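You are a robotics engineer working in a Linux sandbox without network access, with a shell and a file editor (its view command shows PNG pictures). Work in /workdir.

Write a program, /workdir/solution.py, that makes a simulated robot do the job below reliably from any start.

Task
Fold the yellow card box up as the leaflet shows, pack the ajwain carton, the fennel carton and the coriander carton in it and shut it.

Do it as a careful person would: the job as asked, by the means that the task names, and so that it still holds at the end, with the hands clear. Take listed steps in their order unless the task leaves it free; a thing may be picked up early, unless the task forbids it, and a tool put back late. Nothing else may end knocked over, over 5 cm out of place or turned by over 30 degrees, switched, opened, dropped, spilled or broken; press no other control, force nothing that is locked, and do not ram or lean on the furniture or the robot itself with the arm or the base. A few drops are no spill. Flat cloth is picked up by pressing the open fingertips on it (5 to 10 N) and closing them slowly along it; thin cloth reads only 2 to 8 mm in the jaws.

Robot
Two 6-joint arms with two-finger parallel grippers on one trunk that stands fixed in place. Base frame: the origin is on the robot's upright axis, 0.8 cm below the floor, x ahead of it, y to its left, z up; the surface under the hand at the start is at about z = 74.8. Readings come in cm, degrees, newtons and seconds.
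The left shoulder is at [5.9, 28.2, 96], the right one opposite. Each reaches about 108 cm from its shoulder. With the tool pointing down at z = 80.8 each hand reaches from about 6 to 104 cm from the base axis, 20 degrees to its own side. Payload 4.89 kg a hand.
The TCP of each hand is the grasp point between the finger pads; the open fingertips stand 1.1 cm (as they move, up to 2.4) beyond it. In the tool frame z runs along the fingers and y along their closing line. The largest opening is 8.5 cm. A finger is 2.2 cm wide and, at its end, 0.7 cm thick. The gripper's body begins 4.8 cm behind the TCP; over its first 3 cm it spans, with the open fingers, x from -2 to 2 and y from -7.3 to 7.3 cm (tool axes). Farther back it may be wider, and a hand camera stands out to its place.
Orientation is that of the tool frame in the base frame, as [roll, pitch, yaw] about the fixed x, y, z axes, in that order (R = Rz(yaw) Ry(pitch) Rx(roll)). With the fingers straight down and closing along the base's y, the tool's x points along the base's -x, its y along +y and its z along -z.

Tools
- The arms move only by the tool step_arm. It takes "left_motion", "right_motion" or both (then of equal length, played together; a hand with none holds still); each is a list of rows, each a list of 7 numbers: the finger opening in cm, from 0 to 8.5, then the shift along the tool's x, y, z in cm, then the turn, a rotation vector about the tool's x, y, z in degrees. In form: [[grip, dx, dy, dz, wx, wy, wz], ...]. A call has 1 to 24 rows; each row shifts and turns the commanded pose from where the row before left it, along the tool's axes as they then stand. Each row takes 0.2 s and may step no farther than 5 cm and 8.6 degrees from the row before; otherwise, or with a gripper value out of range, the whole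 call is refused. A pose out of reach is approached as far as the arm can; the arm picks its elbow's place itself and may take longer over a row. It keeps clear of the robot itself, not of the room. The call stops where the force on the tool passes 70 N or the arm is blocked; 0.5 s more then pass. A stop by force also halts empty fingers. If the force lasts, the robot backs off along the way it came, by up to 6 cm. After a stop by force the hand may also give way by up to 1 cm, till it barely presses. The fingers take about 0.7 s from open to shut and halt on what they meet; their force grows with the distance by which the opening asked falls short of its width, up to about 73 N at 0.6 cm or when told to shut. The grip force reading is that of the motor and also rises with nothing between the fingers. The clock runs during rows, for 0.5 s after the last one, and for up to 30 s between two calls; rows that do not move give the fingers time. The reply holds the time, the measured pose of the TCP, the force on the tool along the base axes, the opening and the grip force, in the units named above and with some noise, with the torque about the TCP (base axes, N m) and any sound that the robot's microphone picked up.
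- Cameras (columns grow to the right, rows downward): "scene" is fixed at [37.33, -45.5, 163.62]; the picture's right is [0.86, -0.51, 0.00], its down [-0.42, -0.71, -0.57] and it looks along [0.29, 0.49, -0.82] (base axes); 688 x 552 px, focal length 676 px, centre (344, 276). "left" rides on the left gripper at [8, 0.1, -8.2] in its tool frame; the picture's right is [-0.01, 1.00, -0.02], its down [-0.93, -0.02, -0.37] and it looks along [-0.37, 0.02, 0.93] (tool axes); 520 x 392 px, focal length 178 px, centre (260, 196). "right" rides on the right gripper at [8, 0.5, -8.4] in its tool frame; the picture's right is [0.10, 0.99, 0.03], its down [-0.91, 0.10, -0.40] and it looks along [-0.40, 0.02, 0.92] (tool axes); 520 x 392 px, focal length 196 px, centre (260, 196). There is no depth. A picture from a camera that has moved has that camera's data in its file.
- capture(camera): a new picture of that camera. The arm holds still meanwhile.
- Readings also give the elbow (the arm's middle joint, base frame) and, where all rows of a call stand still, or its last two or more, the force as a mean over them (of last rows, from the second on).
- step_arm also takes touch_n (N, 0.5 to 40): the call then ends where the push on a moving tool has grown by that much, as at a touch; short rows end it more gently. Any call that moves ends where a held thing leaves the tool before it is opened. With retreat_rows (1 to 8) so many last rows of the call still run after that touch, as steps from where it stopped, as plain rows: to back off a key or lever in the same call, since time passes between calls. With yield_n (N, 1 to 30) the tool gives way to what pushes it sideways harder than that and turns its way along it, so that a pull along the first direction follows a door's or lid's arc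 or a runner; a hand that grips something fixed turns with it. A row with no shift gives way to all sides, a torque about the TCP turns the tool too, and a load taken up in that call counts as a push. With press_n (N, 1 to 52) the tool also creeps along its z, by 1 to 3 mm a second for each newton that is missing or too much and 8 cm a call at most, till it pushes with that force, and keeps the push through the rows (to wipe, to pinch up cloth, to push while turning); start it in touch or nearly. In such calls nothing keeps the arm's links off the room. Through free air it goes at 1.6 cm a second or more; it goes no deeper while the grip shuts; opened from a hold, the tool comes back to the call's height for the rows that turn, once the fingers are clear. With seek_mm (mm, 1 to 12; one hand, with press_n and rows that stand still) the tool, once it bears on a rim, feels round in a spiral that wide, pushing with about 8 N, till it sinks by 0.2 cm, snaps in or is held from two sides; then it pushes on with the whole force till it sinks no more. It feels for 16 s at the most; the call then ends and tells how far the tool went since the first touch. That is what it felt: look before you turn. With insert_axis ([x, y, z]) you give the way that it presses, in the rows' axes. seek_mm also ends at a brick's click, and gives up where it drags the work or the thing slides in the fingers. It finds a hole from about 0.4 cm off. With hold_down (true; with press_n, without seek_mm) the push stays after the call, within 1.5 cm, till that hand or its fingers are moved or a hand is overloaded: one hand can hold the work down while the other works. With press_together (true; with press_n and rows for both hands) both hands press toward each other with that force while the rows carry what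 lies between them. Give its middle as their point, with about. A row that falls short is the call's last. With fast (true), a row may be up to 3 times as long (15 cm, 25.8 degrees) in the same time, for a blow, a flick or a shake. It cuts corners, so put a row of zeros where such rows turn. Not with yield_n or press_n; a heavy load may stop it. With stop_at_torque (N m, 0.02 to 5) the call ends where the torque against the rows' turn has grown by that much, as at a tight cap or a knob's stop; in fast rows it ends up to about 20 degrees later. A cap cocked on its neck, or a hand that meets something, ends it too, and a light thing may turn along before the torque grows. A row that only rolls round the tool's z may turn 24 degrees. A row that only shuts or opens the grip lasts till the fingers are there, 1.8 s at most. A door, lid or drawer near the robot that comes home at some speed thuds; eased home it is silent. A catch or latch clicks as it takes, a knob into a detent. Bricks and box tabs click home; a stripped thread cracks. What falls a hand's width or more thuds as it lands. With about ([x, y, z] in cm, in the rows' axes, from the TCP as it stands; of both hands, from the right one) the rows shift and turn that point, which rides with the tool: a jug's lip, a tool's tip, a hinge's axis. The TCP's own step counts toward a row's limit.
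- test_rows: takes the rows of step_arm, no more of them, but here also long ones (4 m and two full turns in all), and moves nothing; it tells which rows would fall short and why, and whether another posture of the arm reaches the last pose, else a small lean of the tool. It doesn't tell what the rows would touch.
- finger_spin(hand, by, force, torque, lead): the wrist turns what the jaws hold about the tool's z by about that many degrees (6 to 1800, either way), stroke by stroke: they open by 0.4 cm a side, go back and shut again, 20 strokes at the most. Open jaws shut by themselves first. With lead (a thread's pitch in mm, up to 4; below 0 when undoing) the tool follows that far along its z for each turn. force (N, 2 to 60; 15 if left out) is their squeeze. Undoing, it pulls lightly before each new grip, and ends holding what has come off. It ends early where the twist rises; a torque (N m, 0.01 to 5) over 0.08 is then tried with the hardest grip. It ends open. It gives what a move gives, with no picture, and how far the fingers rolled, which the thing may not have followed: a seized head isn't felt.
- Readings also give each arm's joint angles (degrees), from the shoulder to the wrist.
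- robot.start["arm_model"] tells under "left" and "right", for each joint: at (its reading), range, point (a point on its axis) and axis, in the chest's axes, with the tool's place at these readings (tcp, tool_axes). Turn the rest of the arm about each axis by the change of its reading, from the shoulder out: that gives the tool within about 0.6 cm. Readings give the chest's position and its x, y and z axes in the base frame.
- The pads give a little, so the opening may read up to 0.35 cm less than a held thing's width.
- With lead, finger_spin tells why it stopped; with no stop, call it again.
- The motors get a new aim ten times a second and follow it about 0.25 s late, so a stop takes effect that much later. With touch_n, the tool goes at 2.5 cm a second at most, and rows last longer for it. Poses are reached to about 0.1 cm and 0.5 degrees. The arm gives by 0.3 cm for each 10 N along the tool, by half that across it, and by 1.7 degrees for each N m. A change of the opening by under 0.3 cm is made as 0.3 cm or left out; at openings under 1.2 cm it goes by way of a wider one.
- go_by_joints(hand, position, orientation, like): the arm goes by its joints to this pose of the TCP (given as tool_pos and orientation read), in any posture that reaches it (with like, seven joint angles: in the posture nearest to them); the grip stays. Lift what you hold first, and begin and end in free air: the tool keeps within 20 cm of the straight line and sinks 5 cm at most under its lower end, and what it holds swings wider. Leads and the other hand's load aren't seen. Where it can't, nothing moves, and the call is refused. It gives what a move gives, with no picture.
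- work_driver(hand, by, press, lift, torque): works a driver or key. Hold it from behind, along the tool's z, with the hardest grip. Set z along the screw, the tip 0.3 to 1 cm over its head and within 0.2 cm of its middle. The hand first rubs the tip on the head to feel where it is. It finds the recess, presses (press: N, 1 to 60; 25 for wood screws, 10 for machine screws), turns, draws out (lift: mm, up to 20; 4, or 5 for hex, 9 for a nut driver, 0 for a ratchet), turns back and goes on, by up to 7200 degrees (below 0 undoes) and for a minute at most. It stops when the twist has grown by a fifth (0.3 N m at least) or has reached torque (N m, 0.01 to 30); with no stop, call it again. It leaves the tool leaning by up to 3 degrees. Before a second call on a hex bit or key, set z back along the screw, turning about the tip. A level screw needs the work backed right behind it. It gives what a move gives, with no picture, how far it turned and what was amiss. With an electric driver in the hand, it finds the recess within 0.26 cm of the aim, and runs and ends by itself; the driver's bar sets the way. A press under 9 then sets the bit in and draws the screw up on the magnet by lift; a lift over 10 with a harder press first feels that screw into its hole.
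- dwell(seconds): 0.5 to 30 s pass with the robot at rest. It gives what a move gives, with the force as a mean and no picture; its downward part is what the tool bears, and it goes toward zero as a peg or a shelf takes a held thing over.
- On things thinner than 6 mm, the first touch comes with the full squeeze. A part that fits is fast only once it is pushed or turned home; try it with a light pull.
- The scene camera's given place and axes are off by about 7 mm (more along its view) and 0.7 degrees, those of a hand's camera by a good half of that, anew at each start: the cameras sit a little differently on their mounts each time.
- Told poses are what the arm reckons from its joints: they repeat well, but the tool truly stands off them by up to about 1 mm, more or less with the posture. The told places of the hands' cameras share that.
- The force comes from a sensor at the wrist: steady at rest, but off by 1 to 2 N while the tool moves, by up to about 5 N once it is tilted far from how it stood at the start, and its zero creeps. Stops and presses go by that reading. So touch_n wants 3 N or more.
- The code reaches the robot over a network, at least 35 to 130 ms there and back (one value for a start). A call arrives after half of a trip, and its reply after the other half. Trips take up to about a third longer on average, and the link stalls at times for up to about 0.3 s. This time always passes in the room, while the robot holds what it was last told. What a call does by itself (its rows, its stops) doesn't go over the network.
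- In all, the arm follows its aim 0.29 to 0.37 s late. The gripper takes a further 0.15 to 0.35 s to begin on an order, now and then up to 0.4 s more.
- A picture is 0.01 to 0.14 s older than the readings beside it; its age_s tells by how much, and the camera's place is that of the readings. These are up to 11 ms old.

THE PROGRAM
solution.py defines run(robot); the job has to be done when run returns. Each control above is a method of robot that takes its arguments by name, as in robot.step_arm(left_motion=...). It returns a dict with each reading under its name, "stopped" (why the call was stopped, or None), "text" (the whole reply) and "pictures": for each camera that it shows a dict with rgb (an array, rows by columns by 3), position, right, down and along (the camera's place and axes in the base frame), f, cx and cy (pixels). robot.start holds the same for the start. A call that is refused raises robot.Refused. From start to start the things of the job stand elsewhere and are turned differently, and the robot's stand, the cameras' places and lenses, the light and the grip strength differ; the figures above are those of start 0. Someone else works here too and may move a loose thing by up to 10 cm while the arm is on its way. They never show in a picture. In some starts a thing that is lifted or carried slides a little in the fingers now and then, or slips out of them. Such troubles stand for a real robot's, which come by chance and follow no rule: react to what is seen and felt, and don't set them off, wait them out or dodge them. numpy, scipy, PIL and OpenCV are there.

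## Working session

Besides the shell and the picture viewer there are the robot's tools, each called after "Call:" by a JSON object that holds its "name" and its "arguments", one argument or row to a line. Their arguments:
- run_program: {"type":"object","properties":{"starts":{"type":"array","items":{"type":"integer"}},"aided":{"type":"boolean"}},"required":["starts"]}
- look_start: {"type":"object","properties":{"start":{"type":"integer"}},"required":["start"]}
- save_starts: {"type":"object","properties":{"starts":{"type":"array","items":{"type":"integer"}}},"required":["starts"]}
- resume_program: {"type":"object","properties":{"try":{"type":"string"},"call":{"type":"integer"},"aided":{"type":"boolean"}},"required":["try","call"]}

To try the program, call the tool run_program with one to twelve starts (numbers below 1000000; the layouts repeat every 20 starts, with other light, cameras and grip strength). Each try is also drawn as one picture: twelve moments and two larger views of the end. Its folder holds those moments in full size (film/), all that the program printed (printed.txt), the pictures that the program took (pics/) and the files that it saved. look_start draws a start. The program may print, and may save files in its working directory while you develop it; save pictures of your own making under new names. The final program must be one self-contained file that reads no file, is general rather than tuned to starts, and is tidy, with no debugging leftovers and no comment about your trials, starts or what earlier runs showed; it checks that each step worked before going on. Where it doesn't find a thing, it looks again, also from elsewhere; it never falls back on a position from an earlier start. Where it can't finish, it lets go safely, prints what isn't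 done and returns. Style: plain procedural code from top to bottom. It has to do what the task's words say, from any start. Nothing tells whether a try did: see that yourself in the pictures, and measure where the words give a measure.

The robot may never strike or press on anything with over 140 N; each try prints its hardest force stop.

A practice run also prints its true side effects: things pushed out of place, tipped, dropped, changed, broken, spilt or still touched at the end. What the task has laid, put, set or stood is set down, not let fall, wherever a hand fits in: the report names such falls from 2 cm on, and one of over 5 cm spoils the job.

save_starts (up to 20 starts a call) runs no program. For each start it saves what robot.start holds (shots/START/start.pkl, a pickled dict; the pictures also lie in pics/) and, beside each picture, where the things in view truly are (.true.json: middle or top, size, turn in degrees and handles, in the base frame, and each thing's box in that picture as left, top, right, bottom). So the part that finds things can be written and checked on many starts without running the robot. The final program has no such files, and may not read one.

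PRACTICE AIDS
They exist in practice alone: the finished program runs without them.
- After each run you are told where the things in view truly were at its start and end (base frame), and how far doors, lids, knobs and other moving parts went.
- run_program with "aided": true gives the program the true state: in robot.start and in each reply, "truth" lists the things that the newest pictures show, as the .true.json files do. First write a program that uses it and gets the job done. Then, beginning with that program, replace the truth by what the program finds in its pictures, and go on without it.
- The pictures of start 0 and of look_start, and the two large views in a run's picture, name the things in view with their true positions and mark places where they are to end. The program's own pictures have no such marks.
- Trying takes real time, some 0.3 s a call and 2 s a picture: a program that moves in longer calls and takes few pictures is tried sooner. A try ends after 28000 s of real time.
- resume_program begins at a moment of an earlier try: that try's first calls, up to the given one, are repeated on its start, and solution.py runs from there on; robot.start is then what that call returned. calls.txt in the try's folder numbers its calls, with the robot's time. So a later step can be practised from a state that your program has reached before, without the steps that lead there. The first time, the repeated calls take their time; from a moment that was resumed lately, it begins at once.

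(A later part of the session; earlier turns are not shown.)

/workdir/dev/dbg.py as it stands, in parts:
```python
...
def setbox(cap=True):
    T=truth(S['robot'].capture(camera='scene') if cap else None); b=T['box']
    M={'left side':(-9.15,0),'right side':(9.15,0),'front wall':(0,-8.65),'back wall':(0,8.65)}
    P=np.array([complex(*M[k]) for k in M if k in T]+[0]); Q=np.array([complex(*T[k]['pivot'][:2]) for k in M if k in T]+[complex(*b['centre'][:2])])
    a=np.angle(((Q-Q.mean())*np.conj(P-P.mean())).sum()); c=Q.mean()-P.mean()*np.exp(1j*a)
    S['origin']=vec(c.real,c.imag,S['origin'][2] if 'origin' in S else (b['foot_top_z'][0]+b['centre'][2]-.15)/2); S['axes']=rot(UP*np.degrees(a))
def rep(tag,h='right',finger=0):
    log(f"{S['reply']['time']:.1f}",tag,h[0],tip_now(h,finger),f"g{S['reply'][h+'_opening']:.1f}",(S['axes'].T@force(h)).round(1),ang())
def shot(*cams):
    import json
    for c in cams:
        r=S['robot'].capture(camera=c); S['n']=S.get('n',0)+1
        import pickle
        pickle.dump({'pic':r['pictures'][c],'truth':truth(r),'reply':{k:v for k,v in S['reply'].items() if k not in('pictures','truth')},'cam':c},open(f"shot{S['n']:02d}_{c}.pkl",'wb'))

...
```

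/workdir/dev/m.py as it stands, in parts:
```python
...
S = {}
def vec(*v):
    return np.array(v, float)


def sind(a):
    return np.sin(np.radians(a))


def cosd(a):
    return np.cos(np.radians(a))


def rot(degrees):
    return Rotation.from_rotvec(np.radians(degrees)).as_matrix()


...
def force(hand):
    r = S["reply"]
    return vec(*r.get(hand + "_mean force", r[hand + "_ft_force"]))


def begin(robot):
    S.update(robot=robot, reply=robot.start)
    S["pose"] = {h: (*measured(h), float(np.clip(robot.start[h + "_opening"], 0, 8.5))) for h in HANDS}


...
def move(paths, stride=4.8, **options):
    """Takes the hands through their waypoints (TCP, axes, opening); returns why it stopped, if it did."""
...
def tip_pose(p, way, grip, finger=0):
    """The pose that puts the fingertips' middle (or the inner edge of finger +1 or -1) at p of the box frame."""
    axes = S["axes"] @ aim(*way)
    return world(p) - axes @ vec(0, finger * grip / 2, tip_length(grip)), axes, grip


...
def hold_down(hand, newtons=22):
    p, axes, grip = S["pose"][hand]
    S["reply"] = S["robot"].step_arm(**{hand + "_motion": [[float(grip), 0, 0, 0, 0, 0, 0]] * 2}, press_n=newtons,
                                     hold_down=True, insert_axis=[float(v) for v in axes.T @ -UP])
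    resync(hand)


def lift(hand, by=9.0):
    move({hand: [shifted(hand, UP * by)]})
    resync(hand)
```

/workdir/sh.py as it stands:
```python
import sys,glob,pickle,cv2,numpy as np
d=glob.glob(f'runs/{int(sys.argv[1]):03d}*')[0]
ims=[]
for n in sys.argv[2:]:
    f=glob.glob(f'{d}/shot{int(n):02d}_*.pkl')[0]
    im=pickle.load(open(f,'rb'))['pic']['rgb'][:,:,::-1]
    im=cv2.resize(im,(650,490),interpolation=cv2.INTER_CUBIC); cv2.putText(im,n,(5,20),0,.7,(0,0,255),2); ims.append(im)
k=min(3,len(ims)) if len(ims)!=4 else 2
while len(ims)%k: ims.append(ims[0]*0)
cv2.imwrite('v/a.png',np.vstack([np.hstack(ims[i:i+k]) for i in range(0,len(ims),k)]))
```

```bash
cd /workdir && tail -5 runs/021*/calls.txt; cat > dev/e16.py <<'EOF'
def run(robot):
    begin(robot); setbox()
    lift('right',12)
    def wall(p,g,h=1.8): return tip_pose(vec(0,-8.8,0)+rot(vec(p,0,0))@vec(0,.5,h),(0,0,-p),g)
    def lidpt(bw,l,u=13,p=0,gap=0):
        dr=lambda a:vec(0,cosd(a),sind(a))
        q=vec(0,8.65,.15)+4.8*dr(bw)+u*dr(bw+l)+(.15+gap)*dr(bw+l-90)
        return vec(0,-8.8,0)+rot(vec(p,0,0))@(q-vec(0,-8.8,0))
    def push(bw,l,p=0,gap=0,u=13):
        a=bw+l+p; lean=np.interp(a,[20,40,90,130,180],[72,62,38,25,15])
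        P,ax,g=tip_pose(lidpt(bw,l,u,p,gap),(-90,0,lean),5)
        return P+ax[:,0]*(1.1 if a+lean<180 else -1.1),ax,g
    move({'right':[tip_pose((0,-8,12),(90,0,-28),3.5),wall(0,4,10),wall(0,4),wall(0,.5)],'left':[push(0,0,22,2,22)]})
    move({'right':[wall(p,.5) for p in (6,12,18,24)]}); rep('pitched'); shot('left')
    move({'left':[push(0,0,22,2)]}); rep('under','left')
    move({'right':[wall(p,.5) for p in (18,12,6,0)],'left':[push(bw,5,p) for bw,p in ((5,18),(15,12),(25,6),(35,0))]}); rep('down','left')
    hold_down('right',12)
    move({'left':[push(bw,10) for bw in (42,50,58,66,74,82,90)]}); rep('up','left')
    move({'left':[push(bw,5) for bw in (80,70,60,50,42)]}); rep('back','left')
    move({'right':[wall(0,4),wall(0,4,9)]})
    way=(90,0,-35)
    move({'right':[tip_pose((0,-7.7,9),way,5),tip_pose((0,-7.7,6),way,5)]}); hold_down('right',15); rep('hold')
    move({'left':[push(bw,10) for bw in (42,50,58,66,74,82,90)]+[push(90,20)]}); shot('left','scene','right'); rep('up','left')
    for l in (26,30,33,36,39,42,46,50,55,60,65):
        move({'left':[push(90,l)]}); rep(l,'left')
        if np.linalg.norm(force('left'))>12: break
    shot('left','scene','right')
EOF
./mk e16
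```

```text
160 297.8 s step_arm
161 298.9 s step_arm
162 298.9 s capture
163 299.0 s capture
164 299.0 s capture
```

Call:
{"name": "resume_program", "arguments": {
  "try": "021_start0",
  "call": 161,
  "aided": true
}}

```text
start 0: the program ran to its end; ended at 335 s after 31 calls; force stops 0; side effects: seed box roll is still touched; picture: runs/022_start0/film.png
truly, at the start (base frame, cm): yellow card box middle [68.0, 10.9, 74.9], turned -12.0 degrees; ajwain carton middle [63.7, -15.2, 75.9], turned 126.0 degrees; yellow card box inside top [68.0, 11.0, 75.1], turned -12.0 degrees; fennel carton middle [72.9, -29.4, 75.9], turned 29.0 degrees; coriander carton middle [61.8, -26.1, 75.9], turned -106.0 degrees; yellow card box lid middle [72.5, 32.0, 74.9], turned to 0.0 degrees (shut 90.0, open 0.0); yellow card box back wall middle [70.3, 21.7, 74.9], turned to -0.0 degrees (shut 90.0, open 0.0); yellow card box left lid wing middle [62.2, 34.5, 74.9], turned to 0.0 degrees (shut 90.0, open 0.0); yellow card box left back ear middle [59.0, 24.1, 74.9], turned to 0.0 degrees (shut 90.0, open 0.0); yellow card box lid flap middle [74.6, 41.9, 74.9], turned to 0.0 degrees (shut 90.0, open 0.0); yellow card box right lid wing middle [82.9, 30.1, 74.9], turned to 0.0 degrees (shut 90.0, open 0.0); yellow card box right back ear middle [81.6, 19.2, 74.9], turned to 0.0 degrees (shut 90.0, open 0.0); yellow card box left side middle [56.7, 13.3, 74.9], turned to 0.0 degrees (shut 90.0, open 0.0); yellow card box right side middle [79.3, 8.5, 74.9], turned to 0.0 degrees (shut 90.0, open 0.0); yellow card box front wall middle [65.7, 0.0, 74.9], turned to -0.0 degrees (shut 90.0, open 0.0); yellow card box left front ear middle [54.3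, 2.3, 74.9], turned to -0.0 degrees (shut 90.0, open 0.0)
truly, at the end (base frame, cm): yellow card box middle [68.6, 11.1, 74.9], turned -12.0 degrees; ajwain carton middle [63.7, -15.2, 75.9], turned 126.0 degrees; yellow card box inside top [68.6, 11.2, 75.1], turned -12.0 degrees; fennel carton middle [72.9, -29.4, 75.9], turned 29.0 degrees; coriander carton middle [61.8, -26.1, 75.9], turned -106.0 degrees; yellow card box wall top middle [66.9, 2.9, 79.7], turned to 89.3 degrees (shut 90.0, open 0.0); yellow card box front wall middle [66.9, 2.6, 77.3], turned to 89.4 degrees (shut 90.0, open 0.0); yellow card box inner wall middle [67.0, 3.3, 77.4], turned to 89.9 degrees (shut 90.0, open 0.0); yellow card box left side middle [59.6, 12.9, 77.4], turned to 89.2 degrees (shut 90.0, open 0.0); yellow card box right side middle [77.6, 9.2, 77.4], turned to 89.3 degrees (shut 90.0, open 0.0); yellow card box left back ear middle [64.0, 21.5, 77.4], turned to 69.5 degrees (shut 90.0, open 0.0); yellow card box right back ear middle [77.0, 18.8, 77.4], turned to 69.7 degrees (shut 90.0, open 0.0); yellow card box back wall middle [70.9, 21.9, 74.9], turned to -0.2 degrees (shut 90.0, open 0.0); yellow card box lid middle [72.7, 31.0, 79.3], turned to 32.9 degrees (shut 90.0, open 0.0); yellow card box left lid wing middle [63.5, 32.2, 81.0], turned to 70.4 degrees (shut 90.0, open 0.0); yellow card box right lid wing middle [81.8, 28.4, 81.0], turned to 68.6 degrees (shut 90.0, open 0.0)
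truly, parts that move: yellow card box lid turns from 90 (shut) to 0 (open) degrees: 0 at the start, -1.3 to 99.3 on the way, 32.9 at the end; yellow card box back wall turns from 90 (shut) to 0 (open) degrees: -0 at the start, -2.5 to 8.9 on the way, -0.2 at the end; yellow card box left lid wing turns from 90 (shut) to 0 (open) degrees: 0 at the start, 0 to 125.3 on the way, 70.4 at the end; yellow card box left back ear turns from 90 (shut) to 0 (open) degrees: 0 at the start, 0 to 69.5 on the way, 69.5 at the end; yellow card box lid flap turns from 90 (shut) to 0 (open) degrees: 0 at the start, 0 to 133.7 on the way, 75.5 at the end; yellow card box right lid wing turns from 90 (shut) to 0 (open) degrees: 0 at the start, 0 to 122.4 on the way, 68.6 at the end; yellow card box right back ear turns from 90 (shut) to 0 (open) degrees: 0 at the start, 0 to 69.7 on the way, 69.7 at the end; yellow card box left side turns from 90 (shut) to 0 (open) degrees: 0 at the start, 0 to 89.3 on the way, 89.2 at the end
```

```bash
cd /workdir && ./lg; python3 sh.py 22 1 3 4 5 6 7
```

```text
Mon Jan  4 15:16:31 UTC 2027
/workdir/runs/022_start0
308.2 pitched r [-0.09 -9.08  1.86] g1.0 [1.  3.6 0.3] fw=90 iw=91 lfe=90 llw=70 ls=89 l=-1 lf=75 rbe=70 rlw=69 rs=90 wt=90 | [ 0.  -0.7  3.6] -12 TILT24
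309.3 under l [-0.02 25.   10.32] g5.0 [ 3.1  0.7 -1.9] bw=-2 fw=90 iw=91 lfe=90 llw=70 ls=89 l=-1 lf=75 rlw=69 rs=90 wt=90 | [ 0.  -0.8  3.7] -12 TILT24
311.7 down l [-0.02 23.22 10.16] g5.0 [ 2.3  1.4 -2.6] bw=9 fw=90 iw=90 lfe=90 llw=70 ls=89 l=36 lf=75 rlw=69 rs=89 wt=90 | [0.  0.1 0.4] -12 TILT2
314.9 up l [-0.05  7.47 17.17] g5.0 [ 1.4  1.4 -0.7] fw=90 iw=90 lbe=70 lfe=90 llw=70 ls=89 l=99 lf=75 rlw=69 rs=89 wt=90 | [0.  0.1 0.2] -12
316.6 back l [-0.06 21.81 11.78] g5.0 [ 3.   0.7 -1.4] fw=90 iw=90 lfe=90 llw=70 ls=89 l=33 lf=76 rlw=69 rs=89 wt=90 | [0.  0.1 0.1] -12
322.3 hold r [ 0.   -7.69  5.69] g5.0 [-0.5  3.1 12.3] fw=89 iw=90 lfe=90 llw=70 ls=89 l=33 lf=76 rlw=69 rs=89 wt=89 | [ 0.1 -0.   0.1] -12
324.6 up l [-0.08  5.28 16.63] g5.0 [ 1.9  0.3 -0.3] fw=89 iw=90 lbe=70 lfe=90 llw=70 ls=89 l=33 rbe=70 rs=89 wt=89 | [ 0.1 -0.   0.1] -12
325.7 26 l [-0.08  4.07 16.08] g5.0 [ 1.1  0.3 -0.4] fw=89 iw=90 lbe=70 llw=70 ls=89 l=33 rbe=70 rlw=69 rs=89 wt=89 | [ 0.1 -0.   0.1] -12
326.6 30 l [-0.12  3.24 15.75] g5.0 [ 1.4  0.6 -0.8] fw=89 iw=90 lbe=70 llw=70 ls=89 l=33 rbe=70 rlw=69 rs=89 wt=89 | [ 0.1 -0.   0.1] -12
327.5 33 l [-0.11  2.72 15.35] g5.0 [ 0.8  0.9 -0.5] fw=89 iw=90 lbe=70 llw=70 ls=89 l=33 rbe=70 rlw=69 rs=89 wt=89 | [0.  0.1 0.1] -12
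328.4 36 l [-0.09  2.15 15.05] g5.0 [1.2 0.8 0.1] fw=89 iw=90 lbe=70 llw=70 ls=89 l=33 rbe=70 rlw=69 rs=89 wt=89 | [0.  0.1 0.1] -12
329.2 39 l [-0.11  1.58 14.56] g5.0 [ 1.3  0.6 -0.5] fw=89 iw=90 lbe=70 llw=70 ls=89 l=33 rbe=70 rlw=69 rs=89 wt=89 | [0.  0.1 0.1] -12
330.1 42 l [-0.07  1.12 14.19] g5.0 [ 0.6  0.1 -0.6] fw=89 iw=90 lbe=70 llw=70 ls=89 l=33 rbe=70 rlw=69 rs=89 wt=89 | [0.  0.1 0.1] -12
331.0 46 l [-0.12  0.42 13.59] g5.0 [ 0.8  0.5 -0.2] fw=89 iw=90 lbe=70 llw=70 ls=89 l=33 rbe=70 rlw=69 rs=89 wt=89 | [0.  0.1 0.1] -12
331.9 50 l [-0.12 -0.13 12.95] g5.0 [ 1.4  0.7 -0.5] fw=89 iw=90 lbe=70 llw=70 ls=89 l=33 rbe=70 rlw=69 rs=89 wt=89 | [0.  0.1 0.1] -12
332.8 55 l [-0.11 -0.91 12.04] g5.0 [ 0.9  0.2 -0.3] fw=89 iw=90 lbe=70 llw=70 ls=89 l=33 rbe=70 rlw=69 rs=89 wt=89 | [0.  0.1 0.1] -12
333.7 60 l [-0.12 -1.46 11.1 ] g5.0 [ 0.8  0.6 -0.2] fw=89 iw=90 lbe=70 llw=70 ls=89 l=33 rbe=70 rlw=69 rs=89 wt=89 | [0.  0.1 0.1] -12
334.6 65 l [-0.1  -2.06 10.16] g5.0 [ 0.7  0.7 -0.2] fw=89 iw=90 lbe=70 llw=70 ls=89 l=33 rbe=70 rlw=69 rs=89 wt=89 | [0.  0.1 0.1] -12
```

View /workdir/v/a.png

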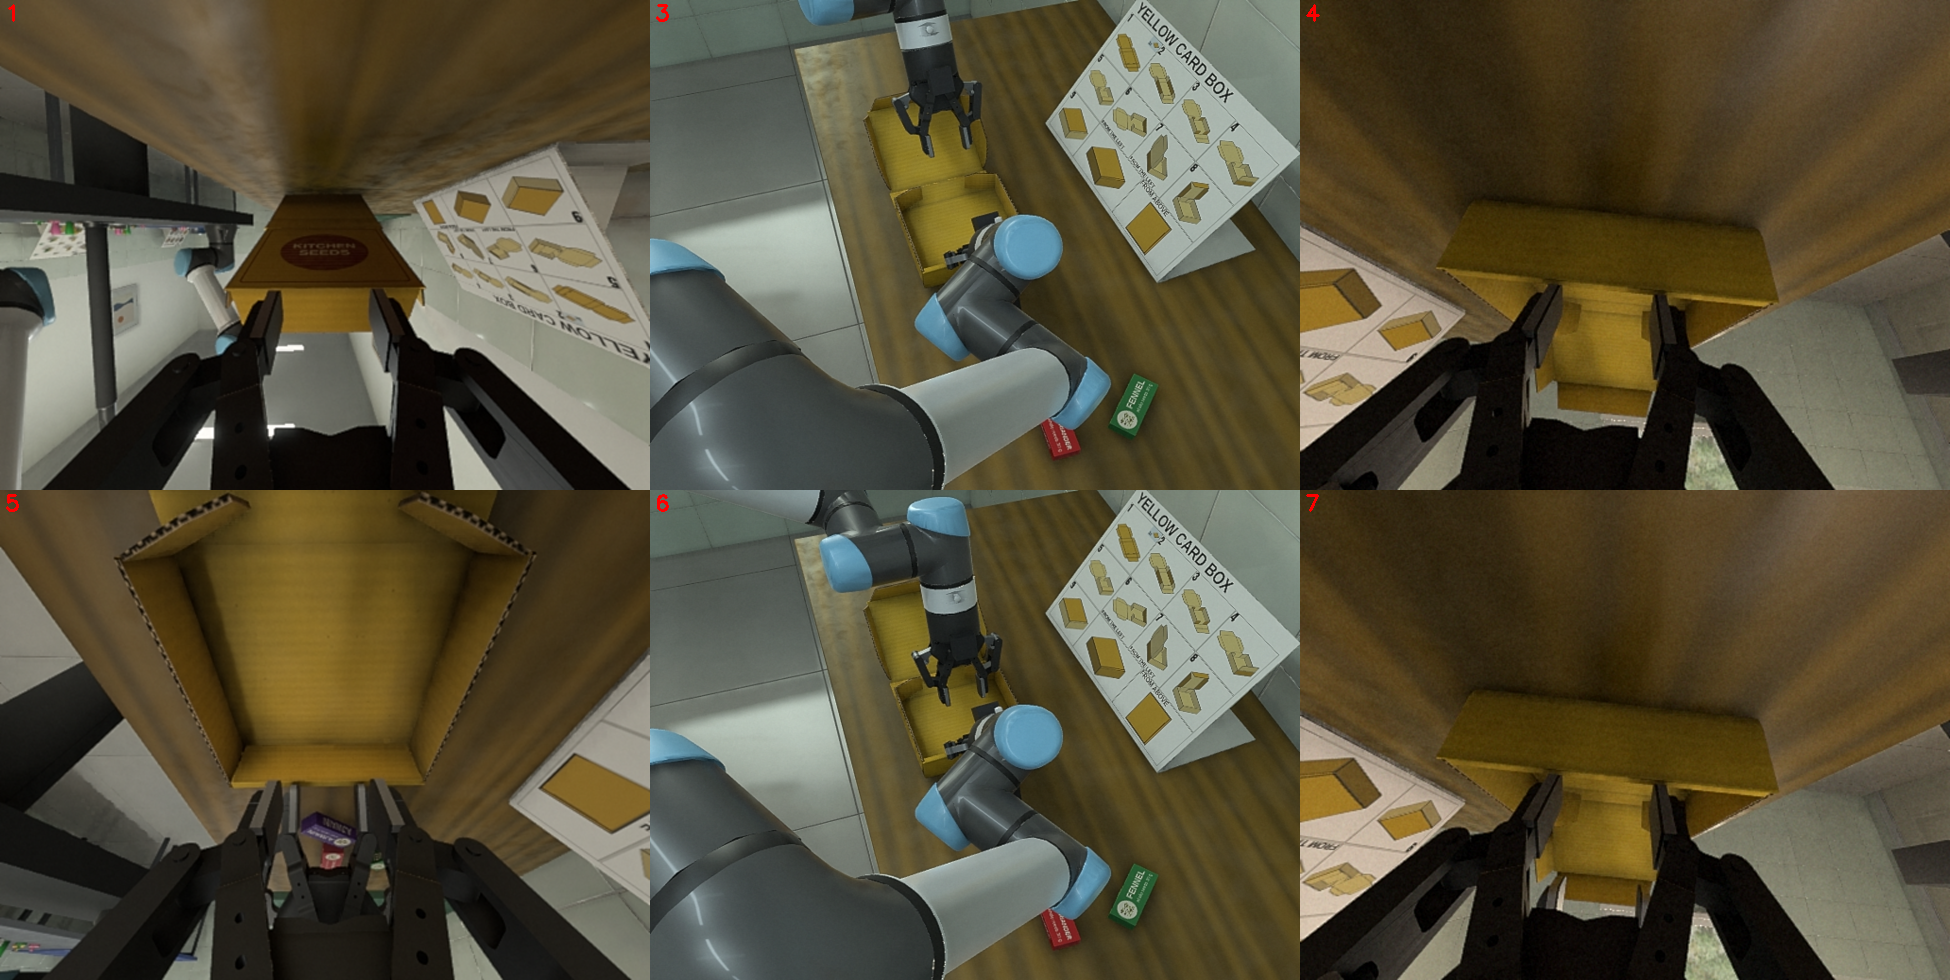

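```bash
cd /workdir
cat > dev/e17.py <<'EOF'
def run(robot):
    begin(robot); setbox()
    lift('right',12)
    def wall(p,g,h=1.8): return tip_pose(vec(0,8.65,.15-.1*(p>0))+rot(vec(-p,0,0))@vec(0,-16.95,h-.15),(0,0,p),g)
    move({'right':[tip_pose((0,-28,16),(90,0,-35),5)]})
    move({'left':[wall(0,4,12),wall(0,4),wall(0,.5)]})
    shot('right')
    move({'left':[wall(p,.5) for p in np.linspace(6,48,7)]}); rep('48','left')
    move({'left':[wall(p,.5) for p in np.linspace(55,93,6)]}); rep('93','left')
    S['reply']=robot.dwell(seconds=4); shot('scene'); rep('93','left')
    move({'left':[wall(p,.5) for p in np.linspace(86,0,12)]}); rep('0','left')
    move({'left':[wall(0,4),wall(0,4,10),tip_pose((0,10,28),(0,0,30),8.4),tip_pose((0,32,24),(0,0,65),8.4),tip_pose((0,30,8),(0,0,76),8.4)]})
    way=(90,0,-35)
    setbox()
    move({'right':[tip_pose((0,-7.7,9),way,5),tip_pose((0,-7.7,6),way,5)]}); hold_down('right',20); shot('left','scene'); rep('hold')
    dr=lambda a:vec(cosd(a),sind(a))
    def two(bw,l,back=0):
        H=vec(8.65,.15); L=H+3.8*dr(bw)+.15*dr(bw-90); u=np.linspace(5,9,200)[:,None]
        U=H+4.8*dr(bw)+u*dr(bw+l)+.15*dr(bw+l-90); U=U[np.argmin(abs(np.linalg.norm(U-L,axis=1)-8.4))]; d=U-L
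        return tip_pose((0,*((L+U)/2+[back,0])),(0,0,np.degrees(np.arctan2(d[1],-d[0]))),8.4)
    move({'left':[two(70,40,8),two(70,40,3),two(70,40)]}); rep('70','left')
    move({'left':[two(80,32),two(93,25)]}); shot('scene','right'); rep('92','left')
    for l in (30,34,38,42,46,50,55,60,65):
        move({'left':[two(93,l)]}); rep(l,'left')
        if np.linalg.norm(force('left'))>22: break
    shot('left','scene','right')
EOF
./mk e17
```

```text
(no output)
```

Call:
{"name": "resume_program", "arguments": {
  "try": "021_start0",
  "call": 161,
  "aided": true
}}

```text
start 0: the program ran to its end; ended at 340 s after 32 calls; force stops 2, the hardest at 100 N; side effects: seed box lid is still touched; picture: runs/023_start0/film.png
truly, at the start (base frame, cm): yellow card box middle [68.0, 10.9, 74.9], turned -12.0 degrees; ajwain carton middle [63.7, -15.2, 75.9], turned 126.0 degrees; yellow card box inside top [68.0, 11.0, 75.1], turned -12.0 degrees; fennel carton middle [72.9, -29.4, 75.9], turned 29.0 degrees; coriander carton middle [61.8, -26.1, 75.9], turned -106.0 degrees; yellow card box lid middle [72.5, 32.0, 74.9], turned to 0.0 degrees (shut 90.0, open 0.0); yellow card box back wall middle [70.3, 21.7, 74.9], turned to -0.0 degrees (shut 90.0, open 0.0); yellow card box left lid wing middle [62.2, 34.5, 74.9], turned to 0.0 degrees (shut 90.0, open 0.0); yellow card box left back ear middle [59.0, 24.1, 74.9], turned to 0.0 degrees (shut 90.0, open 0.0); yellow card box lid flap middle [74.6, 41.9, 74.9], turned to 0.0 degrees (shut 90.0, open 0.0); yellow card box right lid wing middle [82.9, 30.1, 74.9], turned to 0.0 degrees (shut 90.0, open 0.0); yellow card box right back ear middle [81.6, 19.2, 74.9], turned to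 0.0 degrees (shut 90.0, open 0.0); yellow card box left side middle [56.7, 13.3, 74.9], turned to 0.0 degrees (shut 90.0, open 0.0); yellow card box right side middle [79.3, 8.5, 74.9], turned to 0.0 degrees (shut 90.0, open 0.0); yellow card box front wall middle [65.7, 0.0, 74.9], turned to -0.0 degrees (shut 90.0, open 0.0); yellow card box left front ear middle [54.3, 2.3, 74.9], turned to -0.0 degrees (shut 90.0, open 0.0)
truly, at the end (base frame, cm): yellow card box middle [62.9, -8.0, 75.0], turned -14.0 degrees; yellow card box inside top [62.9, -7.8, 75.1], turned -14.0 degrees; fennel carton middle [72.9, -29.4, 75.9], turned 29.0 degrees; coriander carton middle [61.7, -26.9, 75.9], turned -104.0 degrees; yellow card box lid flap middle [69.8, 19.4, 83.1], turned to 76.1 degrees (shut 90.0, open 0.0); yellow card box lid middle [68.0, 12.4, 78.1], turned to 22.7 degrees (shut 90.0, open 0.0); yellow card box right back ear middle [71.9, -0.7, 77.6], turned to 69.2 degrees (shut 90.0, open 0.0); yellow card box back wall middle [65.6, 2.7, 74.9], turned to 0.4 degrees (shut 90.0, open 0.0); yellow card box left back ear middle [58.5, 2.7, 77.6], turned to 69.0 degrees (shut 90.0, open 0.0); yellow card box right lid wing middle [77.0, 9.7, 79.8], turned to 68.6 degrees (shut 90.0, open 0.0); yellow card box left lid wing middle [58.9, 14.3, 79.8], turned to 70.4 degrees (shut 90.0, open 0.0); yellow card box right side middle [72.0, -10.3, 77.4], turned to 83.6 degrees (shut 90.0, open 0.0); yellow card box left side middle [53.8, -5.7, 77.4], turned to 83.6 degrees (shut 90.0, open 0.0); yellow card box inner wall middle [60.7, -16.9, 80.2], turned to 58.9 degrees (shut 90.0, open 0.0); yellow card box right front ear middle [67.1, -18.0, 77.8], turned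 to 82.2 degrees (shut 90.0, open 0.0); yellow card box front wall middle [60.4, -17.9, 77.0], turned to 51.0 degrees (shut 90.0, open 0.0)
truly, parts that move: yellow card box lid turns from 90 (shut) to 0 (open) degrees: 0 at the start, 0 to 48.4 on the way, 22.7 at the end; yellow card box back wall turns from 90 (shut) to 0 (open) degrees: -0 at the start, -0.3 to 14.1 on the way, 0.4 at the end; yellow card box left lid wing turns from 90 (shut) to 0 (open) degrees: 0 at the start, 0 to 70.5 on the way, 70.4 at the end; yellow card box left back ear turns from 90 (shut) to 0 (open) degrees: 0 at the start, 0 to 73 on the way, 69 at the end; yellow card box lid flap turns from 90 (shut) to 0 (open) degrees: 0 at the start, 0 to 77.3 on the way, 76.1 at the end; yellow card box right lid wing turns from 90 (shut) to 0 (open) degrees: 0 at the start, 0 to 68.7 on the way, 68.6 at the end; yellow card box right back ear turns from 90 (shut) to 0 (open) degrees: 0 at the start, 0 to 73.2 on the way, 69.2 at the end; yellow card box left side turns from 90 (shut) to 0 (open) degrees: 0 at the start, 0 to 89.2 on the way, 83.6 at the end
```

```bash
cd /workdir && ./lg; python3 sh.py 23 2 3 5 7 8 9
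```

```text
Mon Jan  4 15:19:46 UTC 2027
/workdir/runs/023_start0
311.0 48 l [-0.01 -1.26 14.32] g1.2 [-0.1 -1.5 15. ] bw=10 fw=91 iw=89 lbe=70 llw=70 ls=89 l=29 lf=75 rbe=70 rlw=69 rs=89 wt=92 | [0.1 4.4 7.9] -11 TILT39
STOP stopped in row 6 (left hand): the force on the tool passed its limit a
312.9 93 l [-0.03  8.88 19.5 ] g2.2 [ 0.9  3.7 14.6] bw=11 fw=91 iw=98 lbe=71 llw=70 ls=89 l=48 rbe=71 rlw=69 rs=89 wt=82 | [-0.  12.2 11.2] -11 TILT60
317.5 93 l [-0.01  8.85 19.64] g2.1 [ 3.2  5.1 13.3] bw=14 fw=91 iw=101 lbe=73 llw=70 ls=88 l=48 rbe=73 rlw=69 rs=89 wt=80 | [ 0.1 11.8 11.3] -11 TILT62
320.6 0 l [-0.39 -9.67  2.47] g0.9 [-0.1  0.1 -0.3] fw=90 iw=110 lbe=69 llw=70 ls=88 l=19 rbe=70 rlw=69 rs=88 wt=70 | [-0.3 -1.4  0.9] -12 TILT3
328.0 hold r [-0.19 -7.68  5.76] g5.0 [-0.1  2.9  9.6] fw=90 iw=109 lbe=69 llw=70 ls=88 l=20 lf=75 rbe=70 rlw=69 rs=88 wt=70 | [0.  0.  0.1] -12
STOP stopped in row 6 (left hand): the force on the tool passed its limit a
329.8 70 l [ 0.29 19.1   8.21] g8.5 [ 3.1 -0.  -1.7] fw=52 iw=59 lbe=69 ls=84 l=21 lf=77 rbe=69 rlw=69 rs=84 wt=53 | [  0.1 -10.5   0.2] -12
331.3 92 l [0.03 7.07 7.83] g8.5 [ 2.9  1.4 -1.7] fw=51 iw=59 lbe=69 llw=70 ls=84 l=22 lf=77 rbe=69 rlw=69 rs=84 | [ -0.8 -15.6   0.1] -13
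332.4 30 l [0.02 6.82 7.68] g8.5 [ 2.6  1.  -1.7] fw=51 iw=59 lbe=69 llw=70 ls=84 l=22 lf=77 rbe=69 rlw=69 rs=84 wt=53 | [ -0.9 -15.9   0.1] -14
333.3 34 l [-0.06  6.62  7.56] g8.5 [ 2.1  1.6 -2. ] fw=51 iw=59 lbe=69 llw=70 ls=84 l=22 lf=77 rbe=69 rlw=69 rs=84 wt=53 | [ -0.9 -16.2   0.1] -14
334.2 38 l [-0.03  6.42  7.41] g8.5 [ 2.2  1.1 -1.7] fw=51 iw=59 lbe=69 llw=70 ls=84 l=23 lf=77 rbe=69 rlw=69 rs=84 wt=53 | [ -1.  -16.5   0.1] -14
335.1 42 l [-0.01  6.14  7.21] g8.5 [ 2.   1.  -0.8] fw=51 iw=59 lbe=69 llw=70 ls=84 l=23 lf=77 rbe=69 rlw=69 rs=84 wt=53 | [ -1.  -16.9   0.1] -14
336.0 46 l [0.03 5.94 7.05] g8.5 [ 2.   0.8 -1.7] fw=51 iw=59 lbe=69 llw=70 ls=84 l=23 lf=77 rbe=69 rlw=69 rs=84 wt=53 | [ -1.  -17.1   0.1] -14
336.9 50 l [-0.03  5.73  6.84] g8.5 [ 1.9  0.8 -1.1] fw=51 iw=59 lbe=69 llw=70 ls=84 l=23 lf=76 rbe=69 rlw=69 rs=84 wt=53 | [ -1.1 -17.5   0.1] -14
337.8 55 l [0.03 5.55 6.63] g8.5 [ 1.8  0.9 -0.5] fw=51 iw=59 lbe=69 llw=70 ls=84 l=23 lf=77 rbe=69 rlw=69 rs=84 wt=53 | [ -1.2 -17.7   0.1] -14
338.7 60 l [0.03 5.34 6.41] g8.5 [ 1.6  0.6 -0.8] fw=51 iw=59 lbe=69 llw=70 ls=84 l=23 lf=77 rbe=69 rlw=69 rs=84 wt=53 | [ -1.1 -18.    0.2] -14
339.6 65 l [-0.02  5.18  6.06] g8.5 [ 1.2  1.1 -1. ] fw=51 iw=59 lbe=69 llw=70 ls=84 l=23 lf=77 rbe=69 rlw=69 rs=84 wt=53 | [ -1.2 -18.3   0.2] -14
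```

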